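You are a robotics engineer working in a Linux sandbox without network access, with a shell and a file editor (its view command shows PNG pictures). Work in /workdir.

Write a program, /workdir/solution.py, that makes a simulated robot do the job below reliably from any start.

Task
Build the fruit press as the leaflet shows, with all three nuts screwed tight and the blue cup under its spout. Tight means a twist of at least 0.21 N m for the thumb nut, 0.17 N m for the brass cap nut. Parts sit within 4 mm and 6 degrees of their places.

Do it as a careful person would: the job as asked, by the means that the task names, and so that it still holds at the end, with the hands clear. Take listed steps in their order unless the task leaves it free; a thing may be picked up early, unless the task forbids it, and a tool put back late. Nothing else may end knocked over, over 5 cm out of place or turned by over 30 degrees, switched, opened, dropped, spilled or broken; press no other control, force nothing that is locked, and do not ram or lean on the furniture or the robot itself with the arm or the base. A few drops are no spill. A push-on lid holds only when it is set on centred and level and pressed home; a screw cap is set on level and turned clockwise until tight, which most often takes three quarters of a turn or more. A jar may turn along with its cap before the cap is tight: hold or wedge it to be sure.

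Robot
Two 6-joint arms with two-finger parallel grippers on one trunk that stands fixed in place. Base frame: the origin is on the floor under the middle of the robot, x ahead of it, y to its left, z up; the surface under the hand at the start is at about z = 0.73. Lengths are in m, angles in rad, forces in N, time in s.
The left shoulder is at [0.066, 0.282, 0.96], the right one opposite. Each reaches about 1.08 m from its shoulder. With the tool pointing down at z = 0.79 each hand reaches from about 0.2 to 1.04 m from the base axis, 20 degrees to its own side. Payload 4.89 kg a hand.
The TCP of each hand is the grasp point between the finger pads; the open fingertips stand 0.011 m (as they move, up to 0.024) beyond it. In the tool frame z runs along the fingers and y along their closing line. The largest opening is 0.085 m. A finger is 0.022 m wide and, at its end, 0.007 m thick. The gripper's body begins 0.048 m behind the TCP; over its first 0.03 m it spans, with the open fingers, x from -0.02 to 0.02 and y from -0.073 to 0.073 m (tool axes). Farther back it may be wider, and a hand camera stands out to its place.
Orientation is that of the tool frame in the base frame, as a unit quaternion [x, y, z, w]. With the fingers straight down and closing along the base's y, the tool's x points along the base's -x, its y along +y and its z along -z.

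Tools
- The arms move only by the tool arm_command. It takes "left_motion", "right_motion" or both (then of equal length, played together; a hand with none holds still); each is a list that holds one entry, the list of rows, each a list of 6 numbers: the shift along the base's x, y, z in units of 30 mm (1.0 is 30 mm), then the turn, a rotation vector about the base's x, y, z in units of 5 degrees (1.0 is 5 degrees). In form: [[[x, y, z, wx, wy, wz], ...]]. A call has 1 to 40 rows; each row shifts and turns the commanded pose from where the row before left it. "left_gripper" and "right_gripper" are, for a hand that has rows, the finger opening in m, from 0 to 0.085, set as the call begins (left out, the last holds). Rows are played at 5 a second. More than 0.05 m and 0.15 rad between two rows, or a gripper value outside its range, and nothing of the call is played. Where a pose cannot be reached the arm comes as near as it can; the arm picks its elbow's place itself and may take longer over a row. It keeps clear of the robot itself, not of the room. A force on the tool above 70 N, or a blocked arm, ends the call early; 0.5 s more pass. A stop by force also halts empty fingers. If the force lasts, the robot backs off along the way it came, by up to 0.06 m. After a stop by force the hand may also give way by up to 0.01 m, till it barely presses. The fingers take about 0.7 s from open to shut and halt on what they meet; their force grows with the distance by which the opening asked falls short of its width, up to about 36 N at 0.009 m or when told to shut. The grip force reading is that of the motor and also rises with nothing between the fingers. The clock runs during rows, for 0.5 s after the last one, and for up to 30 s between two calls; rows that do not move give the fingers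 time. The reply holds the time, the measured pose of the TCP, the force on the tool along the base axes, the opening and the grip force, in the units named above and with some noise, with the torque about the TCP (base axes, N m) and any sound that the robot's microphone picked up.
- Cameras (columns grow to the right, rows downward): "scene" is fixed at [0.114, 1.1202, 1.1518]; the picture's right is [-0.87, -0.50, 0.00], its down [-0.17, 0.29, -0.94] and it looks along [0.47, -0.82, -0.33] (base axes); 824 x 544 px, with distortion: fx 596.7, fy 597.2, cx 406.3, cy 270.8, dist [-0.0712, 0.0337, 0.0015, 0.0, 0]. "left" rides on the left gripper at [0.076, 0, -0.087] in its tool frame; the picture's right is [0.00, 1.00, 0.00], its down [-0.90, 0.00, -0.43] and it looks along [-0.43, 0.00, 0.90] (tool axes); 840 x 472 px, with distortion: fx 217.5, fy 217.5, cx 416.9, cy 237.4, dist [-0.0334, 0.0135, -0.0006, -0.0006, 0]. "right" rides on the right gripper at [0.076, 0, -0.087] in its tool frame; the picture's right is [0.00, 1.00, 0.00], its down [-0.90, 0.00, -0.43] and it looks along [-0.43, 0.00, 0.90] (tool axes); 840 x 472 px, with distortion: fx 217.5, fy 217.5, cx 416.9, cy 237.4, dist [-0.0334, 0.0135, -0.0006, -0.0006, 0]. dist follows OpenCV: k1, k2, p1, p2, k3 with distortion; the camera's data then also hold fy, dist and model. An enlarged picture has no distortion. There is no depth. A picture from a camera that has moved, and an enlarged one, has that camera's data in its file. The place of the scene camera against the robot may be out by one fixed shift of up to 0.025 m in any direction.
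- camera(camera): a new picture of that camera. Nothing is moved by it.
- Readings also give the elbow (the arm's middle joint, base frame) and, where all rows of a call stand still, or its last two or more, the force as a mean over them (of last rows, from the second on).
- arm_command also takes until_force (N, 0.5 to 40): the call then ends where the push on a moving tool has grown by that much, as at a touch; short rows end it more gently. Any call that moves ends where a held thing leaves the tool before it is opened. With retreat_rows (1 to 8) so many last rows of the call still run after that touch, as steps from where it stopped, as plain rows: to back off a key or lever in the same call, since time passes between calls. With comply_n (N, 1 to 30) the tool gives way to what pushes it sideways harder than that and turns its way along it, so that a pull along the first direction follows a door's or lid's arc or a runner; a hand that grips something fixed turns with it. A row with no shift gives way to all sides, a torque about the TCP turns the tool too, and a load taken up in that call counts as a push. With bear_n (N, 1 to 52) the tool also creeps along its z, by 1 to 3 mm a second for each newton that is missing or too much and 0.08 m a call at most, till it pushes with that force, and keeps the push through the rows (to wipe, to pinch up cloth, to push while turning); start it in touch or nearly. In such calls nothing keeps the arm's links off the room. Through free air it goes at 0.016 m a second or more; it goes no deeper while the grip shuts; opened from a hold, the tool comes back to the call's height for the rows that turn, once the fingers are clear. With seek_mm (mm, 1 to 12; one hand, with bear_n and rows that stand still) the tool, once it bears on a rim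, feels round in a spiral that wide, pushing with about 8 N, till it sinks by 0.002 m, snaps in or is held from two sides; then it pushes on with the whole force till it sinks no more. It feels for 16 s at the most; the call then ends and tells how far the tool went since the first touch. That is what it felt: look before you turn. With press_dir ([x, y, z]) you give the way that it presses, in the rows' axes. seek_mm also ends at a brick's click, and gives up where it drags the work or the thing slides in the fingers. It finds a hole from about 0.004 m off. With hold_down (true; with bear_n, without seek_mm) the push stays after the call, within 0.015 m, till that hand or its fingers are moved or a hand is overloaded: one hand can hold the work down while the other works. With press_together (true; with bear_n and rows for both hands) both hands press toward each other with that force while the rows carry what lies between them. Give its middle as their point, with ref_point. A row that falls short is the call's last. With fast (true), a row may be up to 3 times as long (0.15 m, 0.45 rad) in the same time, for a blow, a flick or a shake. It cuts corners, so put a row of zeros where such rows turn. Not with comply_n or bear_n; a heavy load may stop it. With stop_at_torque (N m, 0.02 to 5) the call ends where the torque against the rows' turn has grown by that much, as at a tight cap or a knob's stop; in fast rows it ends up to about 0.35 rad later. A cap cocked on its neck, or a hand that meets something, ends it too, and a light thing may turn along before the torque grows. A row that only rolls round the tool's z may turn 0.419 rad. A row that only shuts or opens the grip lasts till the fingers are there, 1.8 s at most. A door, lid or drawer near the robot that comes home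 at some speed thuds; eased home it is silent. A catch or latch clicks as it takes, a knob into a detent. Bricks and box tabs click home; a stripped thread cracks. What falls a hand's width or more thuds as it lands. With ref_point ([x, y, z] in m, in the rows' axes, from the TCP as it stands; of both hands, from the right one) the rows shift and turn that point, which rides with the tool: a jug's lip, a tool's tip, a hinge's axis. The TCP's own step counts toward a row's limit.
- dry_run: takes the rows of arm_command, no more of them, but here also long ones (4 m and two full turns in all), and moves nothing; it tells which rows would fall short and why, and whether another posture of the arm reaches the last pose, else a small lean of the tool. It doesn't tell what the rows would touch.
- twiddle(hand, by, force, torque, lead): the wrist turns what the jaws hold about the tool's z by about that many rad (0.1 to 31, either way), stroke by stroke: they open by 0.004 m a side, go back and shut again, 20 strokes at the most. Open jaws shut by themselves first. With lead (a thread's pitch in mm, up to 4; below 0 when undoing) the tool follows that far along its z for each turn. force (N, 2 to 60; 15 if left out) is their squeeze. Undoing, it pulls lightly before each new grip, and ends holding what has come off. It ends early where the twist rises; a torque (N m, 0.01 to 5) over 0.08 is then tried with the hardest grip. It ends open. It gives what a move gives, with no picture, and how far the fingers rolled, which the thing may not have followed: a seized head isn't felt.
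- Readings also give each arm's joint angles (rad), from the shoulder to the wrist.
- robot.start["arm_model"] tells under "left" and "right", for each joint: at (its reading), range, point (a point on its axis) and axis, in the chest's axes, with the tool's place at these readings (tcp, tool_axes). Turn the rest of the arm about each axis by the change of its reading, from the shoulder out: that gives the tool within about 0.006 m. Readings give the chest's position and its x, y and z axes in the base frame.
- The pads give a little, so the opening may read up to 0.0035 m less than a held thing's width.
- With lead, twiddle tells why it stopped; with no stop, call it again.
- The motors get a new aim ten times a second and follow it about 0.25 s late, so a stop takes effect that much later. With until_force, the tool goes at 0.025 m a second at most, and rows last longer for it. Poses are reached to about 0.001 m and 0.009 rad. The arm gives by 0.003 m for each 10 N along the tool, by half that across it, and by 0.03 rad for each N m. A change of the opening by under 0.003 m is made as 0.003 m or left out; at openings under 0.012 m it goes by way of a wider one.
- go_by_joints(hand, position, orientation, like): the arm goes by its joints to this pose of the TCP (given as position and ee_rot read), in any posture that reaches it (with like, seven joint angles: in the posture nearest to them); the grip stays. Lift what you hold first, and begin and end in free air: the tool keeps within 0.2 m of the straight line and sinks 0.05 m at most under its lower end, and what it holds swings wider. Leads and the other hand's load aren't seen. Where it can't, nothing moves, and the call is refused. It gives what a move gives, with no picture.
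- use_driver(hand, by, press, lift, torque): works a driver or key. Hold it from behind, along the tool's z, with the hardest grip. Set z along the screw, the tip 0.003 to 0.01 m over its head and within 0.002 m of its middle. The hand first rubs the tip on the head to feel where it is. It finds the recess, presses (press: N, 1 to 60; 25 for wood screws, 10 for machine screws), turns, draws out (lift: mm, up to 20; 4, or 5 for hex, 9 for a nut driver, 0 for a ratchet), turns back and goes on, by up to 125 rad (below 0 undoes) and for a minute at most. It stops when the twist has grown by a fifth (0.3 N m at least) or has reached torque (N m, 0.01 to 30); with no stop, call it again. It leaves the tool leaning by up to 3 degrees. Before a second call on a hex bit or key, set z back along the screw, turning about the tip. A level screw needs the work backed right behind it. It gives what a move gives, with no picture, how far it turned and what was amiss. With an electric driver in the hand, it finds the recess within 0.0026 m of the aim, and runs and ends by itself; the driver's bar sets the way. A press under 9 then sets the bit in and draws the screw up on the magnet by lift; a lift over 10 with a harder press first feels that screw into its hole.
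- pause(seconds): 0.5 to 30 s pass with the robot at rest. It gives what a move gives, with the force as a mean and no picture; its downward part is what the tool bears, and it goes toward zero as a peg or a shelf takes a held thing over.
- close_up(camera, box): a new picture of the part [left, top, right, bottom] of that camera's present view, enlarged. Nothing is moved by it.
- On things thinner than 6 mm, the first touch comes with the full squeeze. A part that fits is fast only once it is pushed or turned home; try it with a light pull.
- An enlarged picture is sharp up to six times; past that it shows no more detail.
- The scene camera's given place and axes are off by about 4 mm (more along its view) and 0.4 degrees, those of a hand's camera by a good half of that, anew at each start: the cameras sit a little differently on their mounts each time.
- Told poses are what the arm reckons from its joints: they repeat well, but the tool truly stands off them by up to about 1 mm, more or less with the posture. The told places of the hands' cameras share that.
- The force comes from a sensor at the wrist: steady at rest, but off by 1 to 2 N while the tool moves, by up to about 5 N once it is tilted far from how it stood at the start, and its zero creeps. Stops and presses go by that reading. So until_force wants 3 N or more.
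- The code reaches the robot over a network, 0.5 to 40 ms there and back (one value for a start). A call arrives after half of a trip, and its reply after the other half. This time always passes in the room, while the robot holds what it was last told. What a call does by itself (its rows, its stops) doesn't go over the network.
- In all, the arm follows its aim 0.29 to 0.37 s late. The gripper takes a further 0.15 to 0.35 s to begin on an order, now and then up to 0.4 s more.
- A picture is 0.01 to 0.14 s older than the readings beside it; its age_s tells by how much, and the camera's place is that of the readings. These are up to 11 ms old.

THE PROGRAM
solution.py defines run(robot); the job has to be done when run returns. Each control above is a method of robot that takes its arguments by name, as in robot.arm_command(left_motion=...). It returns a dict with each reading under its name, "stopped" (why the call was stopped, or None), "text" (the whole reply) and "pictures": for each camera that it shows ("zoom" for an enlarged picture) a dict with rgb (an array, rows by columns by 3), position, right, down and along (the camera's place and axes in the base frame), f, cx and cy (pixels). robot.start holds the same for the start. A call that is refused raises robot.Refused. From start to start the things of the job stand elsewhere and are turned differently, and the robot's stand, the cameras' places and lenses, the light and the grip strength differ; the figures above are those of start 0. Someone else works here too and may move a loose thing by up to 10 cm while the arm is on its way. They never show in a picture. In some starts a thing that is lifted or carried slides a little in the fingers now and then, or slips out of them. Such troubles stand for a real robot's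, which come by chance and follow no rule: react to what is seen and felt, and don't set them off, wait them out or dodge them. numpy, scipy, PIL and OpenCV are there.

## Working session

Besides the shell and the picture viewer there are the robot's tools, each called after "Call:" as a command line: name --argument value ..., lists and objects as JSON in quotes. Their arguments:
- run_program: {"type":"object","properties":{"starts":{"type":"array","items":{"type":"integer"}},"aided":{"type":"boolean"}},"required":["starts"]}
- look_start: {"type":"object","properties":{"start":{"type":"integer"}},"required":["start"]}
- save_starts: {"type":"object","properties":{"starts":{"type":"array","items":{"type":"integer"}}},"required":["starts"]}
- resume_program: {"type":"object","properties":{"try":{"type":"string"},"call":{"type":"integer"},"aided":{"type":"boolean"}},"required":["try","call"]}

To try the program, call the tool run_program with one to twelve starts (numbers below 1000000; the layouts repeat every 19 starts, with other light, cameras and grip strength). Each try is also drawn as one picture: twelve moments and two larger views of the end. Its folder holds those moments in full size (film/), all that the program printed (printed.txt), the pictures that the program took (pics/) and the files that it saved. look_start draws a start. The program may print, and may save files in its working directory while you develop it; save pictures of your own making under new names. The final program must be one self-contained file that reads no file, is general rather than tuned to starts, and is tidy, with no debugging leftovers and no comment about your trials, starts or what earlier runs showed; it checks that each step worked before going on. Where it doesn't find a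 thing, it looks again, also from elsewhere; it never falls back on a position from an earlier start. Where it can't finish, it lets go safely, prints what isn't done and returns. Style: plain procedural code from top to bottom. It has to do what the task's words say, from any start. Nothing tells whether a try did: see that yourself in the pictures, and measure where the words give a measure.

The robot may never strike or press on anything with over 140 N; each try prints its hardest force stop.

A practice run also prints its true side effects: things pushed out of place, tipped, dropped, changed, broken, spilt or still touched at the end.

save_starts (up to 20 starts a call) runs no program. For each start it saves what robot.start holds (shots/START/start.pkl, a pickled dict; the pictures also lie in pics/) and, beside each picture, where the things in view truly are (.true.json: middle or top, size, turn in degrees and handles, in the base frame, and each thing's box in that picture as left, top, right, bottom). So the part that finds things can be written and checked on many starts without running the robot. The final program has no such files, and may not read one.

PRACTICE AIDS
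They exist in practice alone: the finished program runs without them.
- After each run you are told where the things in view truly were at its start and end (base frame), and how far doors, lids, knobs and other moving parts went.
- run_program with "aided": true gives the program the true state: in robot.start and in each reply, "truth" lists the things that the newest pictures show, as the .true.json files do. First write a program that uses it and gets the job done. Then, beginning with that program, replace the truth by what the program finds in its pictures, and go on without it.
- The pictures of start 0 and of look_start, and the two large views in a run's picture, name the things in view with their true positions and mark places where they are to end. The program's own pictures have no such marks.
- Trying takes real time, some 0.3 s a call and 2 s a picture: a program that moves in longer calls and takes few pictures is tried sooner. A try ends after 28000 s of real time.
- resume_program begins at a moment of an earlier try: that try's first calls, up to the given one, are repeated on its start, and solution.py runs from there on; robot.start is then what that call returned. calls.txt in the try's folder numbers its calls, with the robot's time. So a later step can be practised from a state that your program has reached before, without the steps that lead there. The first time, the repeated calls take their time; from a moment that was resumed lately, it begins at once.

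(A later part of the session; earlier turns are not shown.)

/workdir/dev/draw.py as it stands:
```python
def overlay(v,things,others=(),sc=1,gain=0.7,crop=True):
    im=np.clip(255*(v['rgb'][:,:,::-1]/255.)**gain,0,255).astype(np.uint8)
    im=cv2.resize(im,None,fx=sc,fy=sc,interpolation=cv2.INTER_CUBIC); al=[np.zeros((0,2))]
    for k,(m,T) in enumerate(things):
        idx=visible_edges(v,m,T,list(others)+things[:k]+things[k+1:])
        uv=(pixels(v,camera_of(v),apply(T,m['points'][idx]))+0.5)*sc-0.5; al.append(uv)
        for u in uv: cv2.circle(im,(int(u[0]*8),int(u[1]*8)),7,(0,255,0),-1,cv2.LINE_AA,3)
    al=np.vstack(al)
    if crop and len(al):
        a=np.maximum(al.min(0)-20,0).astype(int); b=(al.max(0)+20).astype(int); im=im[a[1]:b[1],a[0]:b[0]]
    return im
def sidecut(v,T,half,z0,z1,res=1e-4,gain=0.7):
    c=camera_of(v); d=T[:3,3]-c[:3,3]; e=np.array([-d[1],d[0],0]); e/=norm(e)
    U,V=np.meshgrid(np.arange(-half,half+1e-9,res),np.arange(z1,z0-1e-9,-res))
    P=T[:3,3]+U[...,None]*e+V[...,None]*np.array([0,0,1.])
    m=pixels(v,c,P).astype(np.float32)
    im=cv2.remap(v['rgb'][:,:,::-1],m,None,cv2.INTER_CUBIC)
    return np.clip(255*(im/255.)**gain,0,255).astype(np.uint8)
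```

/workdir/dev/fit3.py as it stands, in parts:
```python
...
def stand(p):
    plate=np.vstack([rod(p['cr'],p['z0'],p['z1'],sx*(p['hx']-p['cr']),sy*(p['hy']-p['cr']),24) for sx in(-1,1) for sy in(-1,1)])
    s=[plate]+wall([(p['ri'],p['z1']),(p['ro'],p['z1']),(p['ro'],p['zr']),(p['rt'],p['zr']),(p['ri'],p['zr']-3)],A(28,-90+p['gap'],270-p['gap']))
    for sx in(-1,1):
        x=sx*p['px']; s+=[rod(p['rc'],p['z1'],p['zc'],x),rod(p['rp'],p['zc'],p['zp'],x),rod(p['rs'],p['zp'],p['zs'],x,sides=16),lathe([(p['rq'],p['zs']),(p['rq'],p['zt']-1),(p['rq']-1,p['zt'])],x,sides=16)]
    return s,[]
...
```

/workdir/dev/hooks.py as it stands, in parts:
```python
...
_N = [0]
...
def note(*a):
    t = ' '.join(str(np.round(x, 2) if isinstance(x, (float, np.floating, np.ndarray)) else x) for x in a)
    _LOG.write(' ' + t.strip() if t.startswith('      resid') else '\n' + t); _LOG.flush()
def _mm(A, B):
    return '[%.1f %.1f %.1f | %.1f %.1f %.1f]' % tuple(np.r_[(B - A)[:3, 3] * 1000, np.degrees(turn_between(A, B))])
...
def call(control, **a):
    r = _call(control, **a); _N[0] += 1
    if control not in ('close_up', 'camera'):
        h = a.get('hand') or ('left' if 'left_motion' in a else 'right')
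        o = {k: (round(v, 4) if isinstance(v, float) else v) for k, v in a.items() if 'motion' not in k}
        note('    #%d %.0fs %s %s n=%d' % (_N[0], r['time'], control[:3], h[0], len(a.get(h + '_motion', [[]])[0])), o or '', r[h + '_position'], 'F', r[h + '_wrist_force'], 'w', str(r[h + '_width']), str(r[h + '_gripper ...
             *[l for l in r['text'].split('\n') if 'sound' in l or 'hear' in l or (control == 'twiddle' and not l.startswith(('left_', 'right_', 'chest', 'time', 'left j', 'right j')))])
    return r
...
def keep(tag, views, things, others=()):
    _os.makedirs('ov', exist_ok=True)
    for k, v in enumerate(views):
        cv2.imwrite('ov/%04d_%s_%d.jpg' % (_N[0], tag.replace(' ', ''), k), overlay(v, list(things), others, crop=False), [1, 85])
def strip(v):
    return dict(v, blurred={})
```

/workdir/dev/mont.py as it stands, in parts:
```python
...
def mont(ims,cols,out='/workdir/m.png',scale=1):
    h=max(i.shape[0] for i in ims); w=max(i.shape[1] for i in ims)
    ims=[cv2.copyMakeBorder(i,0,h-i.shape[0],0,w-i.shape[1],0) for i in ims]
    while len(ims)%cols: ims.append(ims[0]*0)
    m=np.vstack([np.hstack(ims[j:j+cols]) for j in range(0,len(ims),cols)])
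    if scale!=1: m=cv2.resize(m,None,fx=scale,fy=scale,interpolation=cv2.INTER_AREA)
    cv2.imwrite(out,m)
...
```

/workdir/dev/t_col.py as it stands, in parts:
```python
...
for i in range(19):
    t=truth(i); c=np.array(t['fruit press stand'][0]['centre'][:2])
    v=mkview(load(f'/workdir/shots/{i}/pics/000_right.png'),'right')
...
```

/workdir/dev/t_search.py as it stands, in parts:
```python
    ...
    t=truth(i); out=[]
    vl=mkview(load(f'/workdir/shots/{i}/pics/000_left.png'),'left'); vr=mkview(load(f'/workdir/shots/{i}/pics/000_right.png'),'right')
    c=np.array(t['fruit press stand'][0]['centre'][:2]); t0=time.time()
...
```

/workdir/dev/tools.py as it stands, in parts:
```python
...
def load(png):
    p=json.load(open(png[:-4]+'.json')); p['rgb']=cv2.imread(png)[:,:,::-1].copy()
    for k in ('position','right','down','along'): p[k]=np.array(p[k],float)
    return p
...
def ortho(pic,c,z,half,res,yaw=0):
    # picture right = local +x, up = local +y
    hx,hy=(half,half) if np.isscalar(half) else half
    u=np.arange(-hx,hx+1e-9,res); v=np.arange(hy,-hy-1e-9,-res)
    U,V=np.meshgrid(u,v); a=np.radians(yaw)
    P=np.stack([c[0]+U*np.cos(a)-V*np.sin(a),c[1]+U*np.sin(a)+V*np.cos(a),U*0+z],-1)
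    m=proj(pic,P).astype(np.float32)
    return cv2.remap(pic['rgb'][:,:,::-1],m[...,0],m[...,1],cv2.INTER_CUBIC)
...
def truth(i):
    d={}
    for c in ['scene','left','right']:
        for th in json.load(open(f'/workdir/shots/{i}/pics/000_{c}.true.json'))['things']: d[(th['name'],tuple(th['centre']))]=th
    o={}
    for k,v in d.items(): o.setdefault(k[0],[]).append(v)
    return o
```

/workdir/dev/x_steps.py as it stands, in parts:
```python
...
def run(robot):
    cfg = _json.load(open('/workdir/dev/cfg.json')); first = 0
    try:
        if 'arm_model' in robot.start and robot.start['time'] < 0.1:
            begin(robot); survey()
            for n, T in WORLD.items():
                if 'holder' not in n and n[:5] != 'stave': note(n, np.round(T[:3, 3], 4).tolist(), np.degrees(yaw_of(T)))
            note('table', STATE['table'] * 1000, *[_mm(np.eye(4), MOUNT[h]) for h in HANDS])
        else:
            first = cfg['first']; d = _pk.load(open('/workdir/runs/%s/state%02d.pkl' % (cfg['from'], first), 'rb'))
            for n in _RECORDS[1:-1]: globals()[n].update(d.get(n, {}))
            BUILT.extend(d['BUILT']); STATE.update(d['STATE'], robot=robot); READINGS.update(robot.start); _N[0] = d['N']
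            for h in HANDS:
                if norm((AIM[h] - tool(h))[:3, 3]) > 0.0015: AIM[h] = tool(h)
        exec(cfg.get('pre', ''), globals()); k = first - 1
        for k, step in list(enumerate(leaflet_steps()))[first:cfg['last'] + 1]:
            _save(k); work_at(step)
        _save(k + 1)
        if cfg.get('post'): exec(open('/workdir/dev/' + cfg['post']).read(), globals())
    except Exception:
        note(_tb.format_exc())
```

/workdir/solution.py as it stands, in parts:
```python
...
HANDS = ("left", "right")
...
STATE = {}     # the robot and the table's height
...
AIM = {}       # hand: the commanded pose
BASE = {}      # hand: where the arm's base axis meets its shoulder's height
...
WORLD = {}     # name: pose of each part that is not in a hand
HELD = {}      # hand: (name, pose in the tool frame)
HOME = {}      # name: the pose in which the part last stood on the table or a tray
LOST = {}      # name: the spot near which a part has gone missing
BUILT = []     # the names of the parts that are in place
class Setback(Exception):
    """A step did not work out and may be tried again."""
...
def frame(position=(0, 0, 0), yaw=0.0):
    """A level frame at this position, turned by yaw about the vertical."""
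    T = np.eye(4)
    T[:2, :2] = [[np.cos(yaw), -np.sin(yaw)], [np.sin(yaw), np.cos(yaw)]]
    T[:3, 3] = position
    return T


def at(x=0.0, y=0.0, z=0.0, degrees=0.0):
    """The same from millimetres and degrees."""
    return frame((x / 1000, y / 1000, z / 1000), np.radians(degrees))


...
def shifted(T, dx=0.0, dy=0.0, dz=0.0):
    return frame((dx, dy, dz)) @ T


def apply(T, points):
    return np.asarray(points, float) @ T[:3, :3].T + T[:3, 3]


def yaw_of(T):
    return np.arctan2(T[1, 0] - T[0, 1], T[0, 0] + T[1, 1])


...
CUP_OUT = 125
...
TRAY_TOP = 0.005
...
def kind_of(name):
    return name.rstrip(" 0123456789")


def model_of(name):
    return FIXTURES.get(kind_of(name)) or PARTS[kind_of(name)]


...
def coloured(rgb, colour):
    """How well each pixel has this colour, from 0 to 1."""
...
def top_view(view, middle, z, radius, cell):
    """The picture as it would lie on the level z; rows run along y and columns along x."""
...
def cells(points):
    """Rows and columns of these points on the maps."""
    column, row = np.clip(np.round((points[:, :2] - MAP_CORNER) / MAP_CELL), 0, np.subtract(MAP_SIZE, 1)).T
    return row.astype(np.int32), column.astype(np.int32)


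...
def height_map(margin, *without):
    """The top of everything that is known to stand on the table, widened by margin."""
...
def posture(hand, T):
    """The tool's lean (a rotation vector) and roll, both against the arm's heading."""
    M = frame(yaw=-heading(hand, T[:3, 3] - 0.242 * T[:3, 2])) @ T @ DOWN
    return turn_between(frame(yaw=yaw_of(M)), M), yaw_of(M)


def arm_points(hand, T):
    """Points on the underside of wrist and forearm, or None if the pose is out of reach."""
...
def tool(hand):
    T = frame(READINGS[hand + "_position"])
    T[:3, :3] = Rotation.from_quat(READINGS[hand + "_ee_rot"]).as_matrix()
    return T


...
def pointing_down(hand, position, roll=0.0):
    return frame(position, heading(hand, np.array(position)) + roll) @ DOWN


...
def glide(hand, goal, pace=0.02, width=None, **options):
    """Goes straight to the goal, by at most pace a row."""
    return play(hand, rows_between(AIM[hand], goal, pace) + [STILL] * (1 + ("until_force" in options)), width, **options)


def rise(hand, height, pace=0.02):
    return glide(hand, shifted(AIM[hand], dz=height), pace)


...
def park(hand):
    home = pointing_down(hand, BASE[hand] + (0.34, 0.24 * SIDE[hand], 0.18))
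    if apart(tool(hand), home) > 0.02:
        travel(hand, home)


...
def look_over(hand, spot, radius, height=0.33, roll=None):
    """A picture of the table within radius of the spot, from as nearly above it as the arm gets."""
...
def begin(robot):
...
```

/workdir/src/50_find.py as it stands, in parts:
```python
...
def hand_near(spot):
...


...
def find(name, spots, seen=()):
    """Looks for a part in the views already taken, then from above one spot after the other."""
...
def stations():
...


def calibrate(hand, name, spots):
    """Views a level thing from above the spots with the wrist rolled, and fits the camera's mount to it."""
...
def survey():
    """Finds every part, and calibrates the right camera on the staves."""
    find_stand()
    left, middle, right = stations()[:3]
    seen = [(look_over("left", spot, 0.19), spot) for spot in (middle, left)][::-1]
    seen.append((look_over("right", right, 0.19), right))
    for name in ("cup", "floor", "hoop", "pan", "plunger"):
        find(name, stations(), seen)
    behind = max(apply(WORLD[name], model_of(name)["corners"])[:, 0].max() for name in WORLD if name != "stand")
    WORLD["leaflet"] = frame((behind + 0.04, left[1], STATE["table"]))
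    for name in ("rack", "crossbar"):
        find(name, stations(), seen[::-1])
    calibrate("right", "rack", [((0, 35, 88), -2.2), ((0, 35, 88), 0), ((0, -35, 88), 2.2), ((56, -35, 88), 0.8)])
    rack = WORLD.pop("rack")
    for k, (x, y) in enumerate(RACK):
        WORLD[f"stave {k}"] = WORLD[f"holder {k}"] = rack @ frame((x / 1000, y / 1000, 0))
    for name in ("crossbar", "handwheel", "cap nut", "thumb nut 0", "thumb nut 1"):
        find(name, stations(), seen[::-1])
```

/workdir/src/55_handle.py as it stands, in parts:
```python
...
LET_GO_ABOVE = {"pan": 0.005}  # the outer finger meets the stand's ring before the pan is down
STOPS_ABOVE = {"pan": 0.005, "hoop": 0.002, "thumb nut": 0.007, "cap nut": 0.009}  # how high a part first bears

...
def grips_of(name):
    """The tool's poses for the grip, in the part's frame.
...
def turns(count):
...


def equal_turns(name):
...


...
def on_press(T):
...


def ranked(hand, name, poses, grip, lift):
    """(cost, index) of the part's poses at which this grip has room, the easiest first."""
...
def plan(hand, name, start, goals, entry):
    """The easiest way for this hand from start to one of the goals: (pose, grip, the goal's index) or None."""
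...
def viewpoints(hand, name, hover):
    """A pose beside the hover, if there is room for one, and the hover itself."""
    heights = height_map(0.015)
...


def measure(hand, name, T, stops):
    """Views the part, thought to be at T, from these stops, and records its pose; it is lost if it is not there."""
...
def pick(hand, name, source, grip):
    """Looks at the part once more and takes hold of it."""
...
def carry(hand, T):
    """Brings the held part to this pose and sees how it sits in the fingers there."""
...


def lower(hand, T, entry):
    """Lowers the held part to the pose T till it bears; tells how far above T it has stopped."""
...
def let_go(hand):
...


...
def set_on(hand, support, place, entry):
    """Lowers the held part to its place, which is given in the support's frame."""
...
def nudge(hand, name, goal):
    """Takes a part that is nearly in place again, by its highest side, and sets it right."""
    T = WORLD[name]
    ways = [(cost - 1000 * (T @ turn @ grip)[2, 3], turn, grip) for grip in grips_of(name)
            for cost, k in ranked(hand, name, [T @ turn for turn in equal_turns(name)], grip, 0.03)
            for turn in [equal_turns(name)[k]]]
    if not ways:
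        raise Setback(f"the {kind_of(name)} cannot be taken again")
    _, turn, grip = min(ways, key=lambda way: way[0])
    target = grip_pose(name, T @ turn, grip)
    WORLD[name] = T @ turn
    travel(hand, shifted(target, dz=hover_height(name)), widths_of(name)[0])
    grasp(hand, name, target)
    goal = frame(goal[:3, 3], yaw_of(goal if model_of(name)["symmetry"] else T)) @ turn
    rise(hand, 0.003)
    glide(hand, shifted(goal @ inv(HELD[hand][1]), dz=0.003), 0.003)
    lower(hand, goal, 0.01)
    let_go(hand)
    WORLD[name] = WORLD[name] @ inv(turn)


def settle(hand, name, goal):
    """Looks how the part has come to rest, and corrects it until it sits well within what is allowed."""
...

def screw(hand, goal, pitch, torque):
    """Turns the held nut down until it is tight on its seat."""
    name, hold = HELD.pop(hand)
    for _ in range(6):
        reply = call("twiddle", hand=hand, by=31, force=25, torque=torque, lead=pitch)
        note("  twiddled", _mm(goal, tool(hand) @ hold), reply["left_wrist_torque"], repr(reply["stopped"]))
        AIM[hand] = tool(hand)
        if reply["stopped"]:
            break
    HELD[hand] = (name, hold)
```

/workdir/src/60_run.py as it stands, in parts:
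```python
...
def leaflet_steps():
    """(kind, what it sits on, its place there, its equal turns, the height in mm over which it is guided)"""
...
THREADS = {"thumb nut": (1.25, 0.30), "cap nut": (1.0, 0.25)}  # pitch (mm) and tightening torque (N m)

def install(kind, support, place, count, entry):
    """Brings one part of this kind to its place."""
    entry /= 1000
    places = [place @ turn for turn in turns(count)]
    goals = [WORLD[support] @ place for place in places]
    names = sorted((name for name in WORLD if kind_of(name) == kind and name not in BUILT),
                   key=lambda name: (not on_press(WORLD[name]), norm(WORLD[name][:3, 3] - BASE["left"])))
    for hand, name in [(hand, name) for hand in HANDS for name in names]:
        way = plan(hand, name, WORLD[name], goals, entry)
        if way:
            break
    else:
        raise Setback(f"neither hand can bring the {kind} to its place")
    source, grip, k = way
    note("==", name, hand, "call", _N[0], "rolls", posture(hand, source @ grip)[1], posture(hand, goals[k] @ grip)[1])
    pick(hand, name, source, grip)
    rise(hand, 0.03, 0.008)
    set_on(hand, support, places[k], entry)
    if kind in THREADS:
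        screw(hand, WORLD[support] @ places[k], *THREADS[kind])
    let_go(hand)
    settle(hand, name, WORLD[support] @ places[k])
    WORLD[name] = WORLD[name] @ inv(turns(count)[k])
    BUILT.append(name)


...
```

```bash
cd /workdir/dev; cat > t_cup.py <<'EOF'
from eng import *
ims=[]
for i in (0,9,3,11,13,8):
    st=truth(i)['fruit press stand'][0]; c=st['centre']; yaw=st.get('turn',st.get('yaw_deg',st.get('turned')))
    if yaw is None: print(st); break
    p=load(f'/workdir/shots/{i}/pics/000_left.png')
    im=ortho(p,c,0.735,(0.17,0.2),0.001,yaw)
    cv2.circle(im,(170,200+125),25,(255,0,0),1)
    for x in (-98,98):
        for y in (-60,60): cv2.circle(im,(170+x,200+y),12,(0,255,0),1)
    cv2.putText(im,str(i),(5,20),0,0.7,(0,0,0),2); ims.append(im)
mont(ims,3)
EOF
python t_cup.py; cp /workdir/m.png /workdir/m1.png; python -c "
import cv2
im=cv2.imread('/workdir/runs/026_start17/film.png'); cv2.imwrite('/workdir/m2.png',im[600:])"
```

```text
{'name': 'fruit press stand', 'centre': [0.53, 0.254, 0.846], 'size': [0.256, 0.18, 0.232], 'yaw': -170.0, 'tilt': 0, 'foot_top_z': [0.73, 0.962], 'box': [619, -25, 1129, 284]}Traceback (most recent call last):
  File "/workdir/dev/t_cup.py", line 12, in <module>
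    mont(ims,3)
    ~~~~^^^^^^^
  File "/workdir/dev/mont.py", line 3, in mont
    h=max(i.shape[0] for i in ims); w=max(i.shape[1] for i in ims)
ValueError: max() iterable argument is empty
```

View /workdir/m2.png

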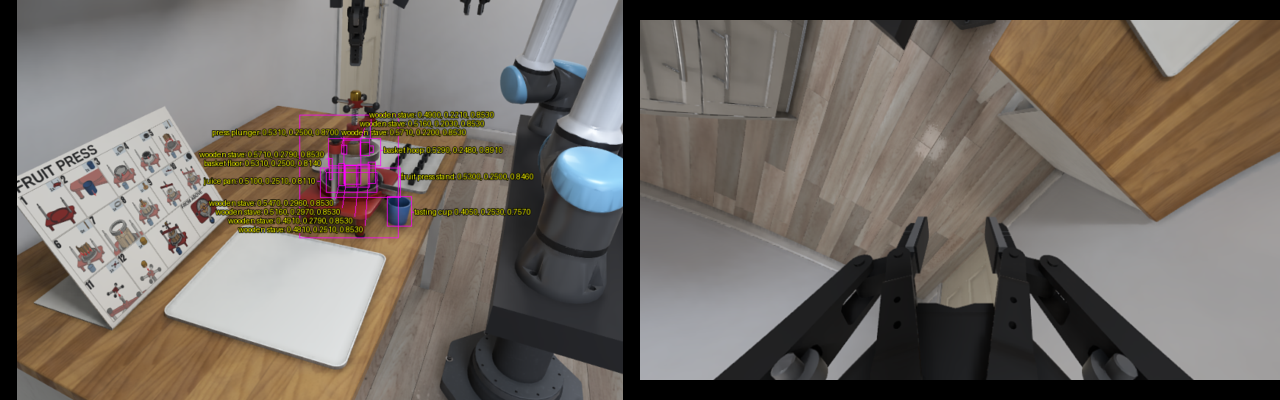

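```bash
cd /workdir/dev; sed -i "s/yaw=st.get.*/yaw=st['yaw']/" t_cup.py; python t_cup.py
```

```text
(no output)
```

View /workdir/m.png

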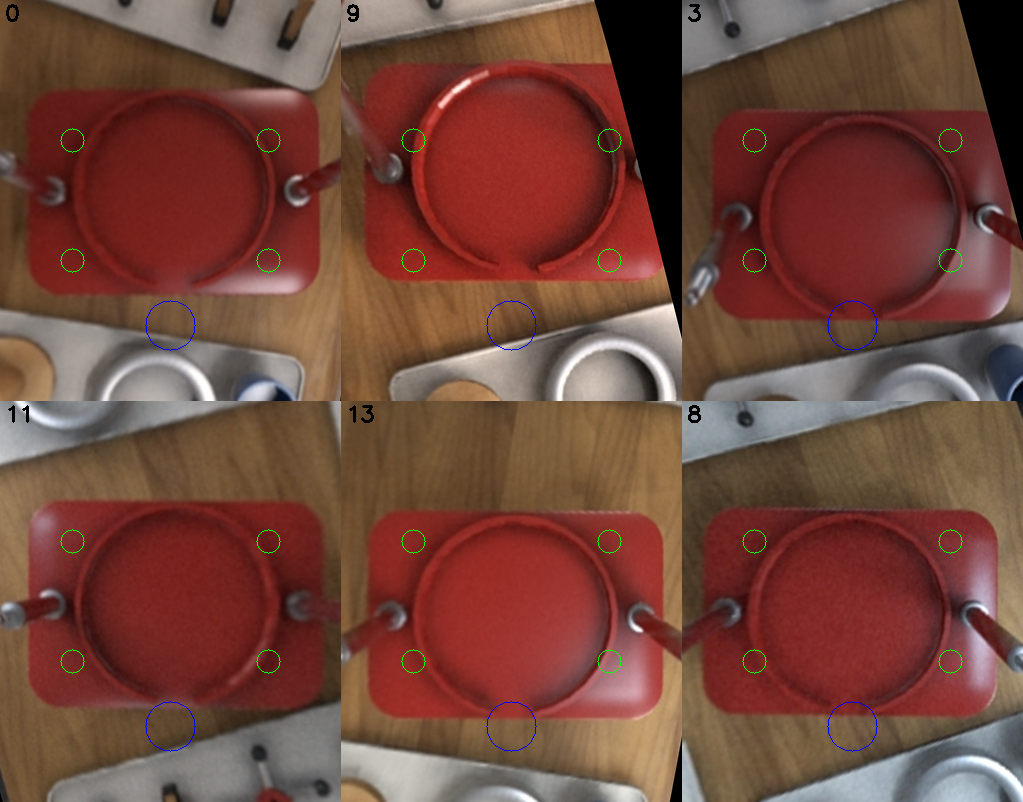

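```bash
cd /workdir; cat > dev/ed.py <<'EOF'
def sub(f,a,b):
    f='/workdir/'+f; s=open(f).read(); assert s.count(a)==1,(f,s.count(a),a); open(f,'w').write(s.replace(a,b))
def cut(f,start,end,new):
    f='/workdir/'+f; s=open(f).read(); i=s.index(start); j=s.index(end,i+1) if end else len(s); open(f,'w').write(s[:i]+new+s[j:])
EOF
python - <<'EOF'
import sys; sys.path.insert(0,'dev')
from ed import *
open('src/57_recover.py','w').write('''

# ---------------------------------------------------------------- making room and mending mishaps

def radius_of(name):
    return norm(model_of(name)["corners"][:, :2], axis=1).max()


def free_spot(name, near, suits):
    """A pose on bare table or tray, close to near, that has room for the part and for which suits is true."""
    outline = ConvexHull([T[:2, 3] for T in HOME.values()]).equations
    grid = np.stack(np.meshgrid(np.arange(0.3, 1.0, 0.025), np.arange(-0.6, 0.95, 0.025)), -1).reshape(-1, 2)
    heights = height_map(radius_of(name) + 0.03, name)[cells(grid)]
    spots = grid[(heights < STATE["table"] + 0.001) & ((grid @ outline[:, :2].T + outline[:, 2]).max(1) < 0)]
    middle = view = None
    for spot in sorted(spots, key=lambda spot: norm(spot - near)):
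        if not suits(frame(np.r_[spot, STATE["table"]])):
            continue
        if view is None or norm(spot - middle) > 0.09:
            middle, view = spot, look_over(hand_near(spot), spot, 0.19)
        radius = radius_of(name) + 0.015
        rgb, x, y, _ = top_view(view, spot, STATE["table"], radius, 0.002)
        wood = coloured(rgb, "wood")[np.hypot(x - spot[0], y - spot[1]) < radius].mean()
        note("  spot", spot, wood)
        if not 0.02 < wood < 0.98:
            return frame(np.r_[spot, STATE["table"] + TRAY_TOP * (wood < 0.5)])
    raise Setback(f"there is no free spot for the {kind_of(name)}")


def set_down(hand, T):
    """Stands the held part on the table or a tray, in the pose T."""
    carry(hand, shifted(T, dz=0.045))
    lower(hand, T, 0.02)
    let_go(hand)


def hand_over(name, goals, entry):
    """Has one hand set the part down where the other can take it on to one of the goals."""
    for giver, taker in (HANDS, HANDS[::-1]):
        if any(ranked(taker, name, goals, grip, entry + 0.025) for grip in grips_of(name)):
            if plan(giver, name, WORLD[name], [WORLD[name]], 0.02):
                break
    else:
        raise Setback(f"neither hand can bring the {kind_of(name)} to its place")

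    def suits(T):
        return (all(arm_points(hand, pointing_down(hand, T[:3, 3] + (0, 0, 0.18))) is not None for hand in HANDS)
                and plan(taker, name, T, goals, entry) and plan(giver, name, WORLD[name], [T], 0.02))

    spot = free_spot(name, WORLD[name][:2, 3], suits)
    source, grip, _ = plan(giver, name, WORLD[name], [spot], 0.02)
    pick(giver, name, source, grip)
    rise(giver, 0.03, 0.008)
    set_down(giver, spot)


def clear_cup_place():
    """Drags the stand back by its ring if a tray reaches into the place where the cup has to stand."""
    for _ in range(3):
        place = WORLD["stand"] @ at(y=-CUP_OUT)
        view = look_over("left", place[:2, 3], 0.07, 0.27)
        rgb, x, y, _ = top_view(view, place[:2, 3], STATE["table"] + TRAY_TOP, 0.05, 0.001)
        tray = cv2.medianBlur(coloured(rgb, "grey").astype(np.float32), 5) > 0.6
        across, back, _ = apply(inv(place), np.c_[x[tray], y[tray], x[tray]]).T
        inside = (np.hypot(across, back) < 0.0275) & (back < 0)
        keep("room", [view], [(model_of("cup"), place)])
        if not inside.any():
            return
        depth = (back[inside] + np.sqrt(0.0275 ** 2 - across[inside] ** 2)).max()
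        note("  tray reaches in by", depth * 1000)
        way = plan("left", "stand", WORLD["stand"], [WORLD["stand"]], 0.1)
        if not way:
            break
        pick("left", "stand", *way[:2])
        shift = WORLD["stand"] if "stand" in WORLD else place
        glide("left", shifted(AIM["left"], *place[:2, 1] * (depth + 0.004)), 0.003)
        let_go("left")
        measure("left", "stand", WORLD["stand"], viewpoints("left", "stand", AIM["left"])[::-1])
        WORLD["stand"] = frame(np.r_[WORLD["stand"][:2, 3], STATE["table"]], yaw_of(WORLD["stand"]))
    raise Setback("the cup's place could not be cleared")


def put_back(hand):
    """Sets the held part down where it last stood."""
    name = HELD[hand][0]
    homes = [HOME[name] @ turn for turn in equal_turns(name)]
    options = ranked(hand, name, homes, inv(HELD[hand][1]), 0.05)
    if not options:
        raise Setback(f"the {kind_of(name)} cannot be put back")
    set_down(hand, homes[options[0][1]])


def tidy_up():
    """Empties the hands and finds what has gone missing."""
    for hand in list(HELD):
        put_back(hand)
    for name, spot in list(LOST.items()):
        find(name, [spot] + stations())
        note("  found again", name, WORLD[name][:3, 3] * 1000)
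        del LOST[name]
'''.replace('''        shift = WORLD["stand"] if "stand" in WORLD else place\n''',''))
cut('src/60_run.py','def install(',None,'''def choose(names, goals, entry):
    """The hand and the part for a step, and the plan for them; or None."""
    for hand in HANDS:
        for name in names:
            way = plan(hand, name, WORLD[name], goals, entry)
            if way:
                return hand, name, *way
    return None


def install(kind, support, place, count, entry):
    """Brings one part of this kind to its place."""
    if kind == "cup" and "pan" not in BUILT:
        clear_cup_place()
    entry /= 1000
    places = [place @ turn for turn in turns(count)]
    goals = [WORLD[support] @ place for place in places]
    names = sorted((name for name in WORLD if kind_of(name) == kind and name not in BUILT),
                   key=lambda name: (not on_press(WORLD[name]), norm(WORLD[name][:3, 3] - BASE["left"])))
    choice = choose(names, goals, entry)
    if not choice:
        hand_over(names[0], goals, entry)
        choice = choose(names, goals, entry)
    if not choice:
        raise Setback(f"the {kind} is still out of reach")
    hand, name, source, grip, k = choice
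    note("==", name, hand, "call", _N[0], "rolls", posture(hand, source @ grip)[1], posture(hand, goals[k] @ grip)[1])
    pick(hand, name, source, grip)
    rise(hand, 0.03, 0.008)
    set_on(hand, support, places[k], entry)
    if kind in THREADS:
        screw(hand, WORLD[support] @ places[k], *THREADS[kind])
    let_go(hand)
    settle(hand, name, WORLD[support] @ places[k])
    WORLD[name] = WORLD[name] @ inv(turns(count)[k])
    BUILT.append(name)


def work_at(step):
    """Tries a step until it is done."""
    for _ in range(6):
        try:
            tidy_up()
            install(*step)
            return
        except (Setback, STATE["robot"].Refused) as setback:
            print(f"Setback: {setback}.")
            note("SETBACK", setback, "call", _N[0])
    raise Setback(f"the {step[0]} could not be put in place")


def run(robot):
    begin(robot)
    survey()
    for step in leaflet_steps():
        work_at(step)
    for hand in HANDS:
        park(hand)
''')
sub('src/50_find.py','''        find(name, stations(), seen[::-1])
    calibrate("right"''','''        find(name, stations(), seen[::-1])
    calibrate("right"''')
open('src/50_find.py','a').write('''    HOME.update((name, T) for name, T in WORLD.items() if name != "leaflet")\n''')
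sub('src/55_handle.py','''    if not ways:
        raise Setback(f"the {kind_of(name)} cannot be taken again")''','''    if not ways or kind_of(name) in THREADS:
        raise Setback(f"the {kind_of(name)} cannot be taken again")''')
cut('src/55_handle.py','def screw(',None,'''def screw(hand, goal, pitch, torque):
    """Turns the held nut down until it is tight on its seat."""
    name, hold = HELD.pop(hand)
    for _ in range(6):
        reply = call("twiddle", hand=hand, by=31, force=25, torque=torque, lead=pitch)
        note("  twiddled", _mm(goal, tool(hand) @ hold), reply[hand + "_wrist_torque"], repr(reply["stopped"]))
        AIM[hand] = tool(hand)
        if reply["stopped"]:
            break
    HELD[hand] = (name, hold)
''')
sub('src/55_handle.py','"cap nut": 0.009','"cap nut": 0.005, "handwheel": 0.001')
sub('dev/x_steps.py','''        if cfg.get('post')''','''        if cfg['last'] >= 19:
            for hand in HANDS: park(hand)
        if cfg.get('post')''')
sub('dev/x_steps.py',"note(_tb.format_exc())","note('FAIL', _tb.format_exc())")
EOF
tail -5 src/50_find.py; echo '{"first":0,"last":19,"from":""}' > dev/cfg.json; python dev/build.py hooks.py x_steps.py
cat > dev/names.py <<'EOF'
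import ast,builtins,sys,symtable
src=open('/workdir/solution.py').read()
top=symtable.symtable(src,'s','exec'); G={s.get_name() for s in top.get_symbols() if s.is_assigned() or s.is_imported()}|set(dir(builtins))
used=set()
def walk(t):
    for s in t.get_symbols():
        if s.is_referenced() and (s.is_global() or t is top): 
            used.add(s.get_name())
            if s.get_name() not in G: print('UNDEFINED',t.get_name(),s.get_name())
        if t is not top and s.is_local() and not s.is_referenced() and s.get_name()[0] not in '_.' and not any(s.get_name() in [x.get_name() for x in c.get_symbols()] for c in t.get_children()): print('unused local',t.get_name(),s.get_name())
    for c in t.get_children(): walk(c)
walk(top); print('unused globals',sorted(G-used-set(dir(builtins))))
print('long lines',[i+1 for i,l in enumerate(src.split('\n')) if len(l)>120 and not l.strip().startswith(('note(','keep('))][:12])
EOF
python dev/names.py
```

```text
    for k, (x, y) in enumerate(RACK):
        WORLD[f"stave {k}"] = WORLD[f"holder {k}"] = rack @ frame((x / 1000, y / 1000, 0))
    for name in ("crossbar", "handwheel", "cap nut", "thumb nut 0", "thumb nut 1"):
        find(name, stations(), seen[::-1])
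    HOME.update((name, T) for name, T in WORLD.items() if name != "leaflet")
1375 lines
unused local lathe x
unused local lathe y
unused local lathe a
unused local block y0
unused local block y1
unused local block z0
unused local block z1
unused local wall x
unused local wall section
unused local pan_shape lug
unused local wheel_shape ball
unused local wheel_shape spoke
unused local scenery without
unused local search seen
unused local nearby angles
unused local route width
unused local route load
unused local route above
unused local route heights
unused local grips_of y
unused local grips_of tip
unused local grips_of width
unused local grips_of turn
unused local grips_of lean
unused local plan start
unused local plan places
unused local viewpoints hand
unused local viewpoints name
unused local viewpoints heights
unused local sight_support foot
unused local install place
UNDEFINED keep overlay
unused globals ['run']
long lines [190, 708, 951, 1085, 1394, 1400, 1416, 1421]
```

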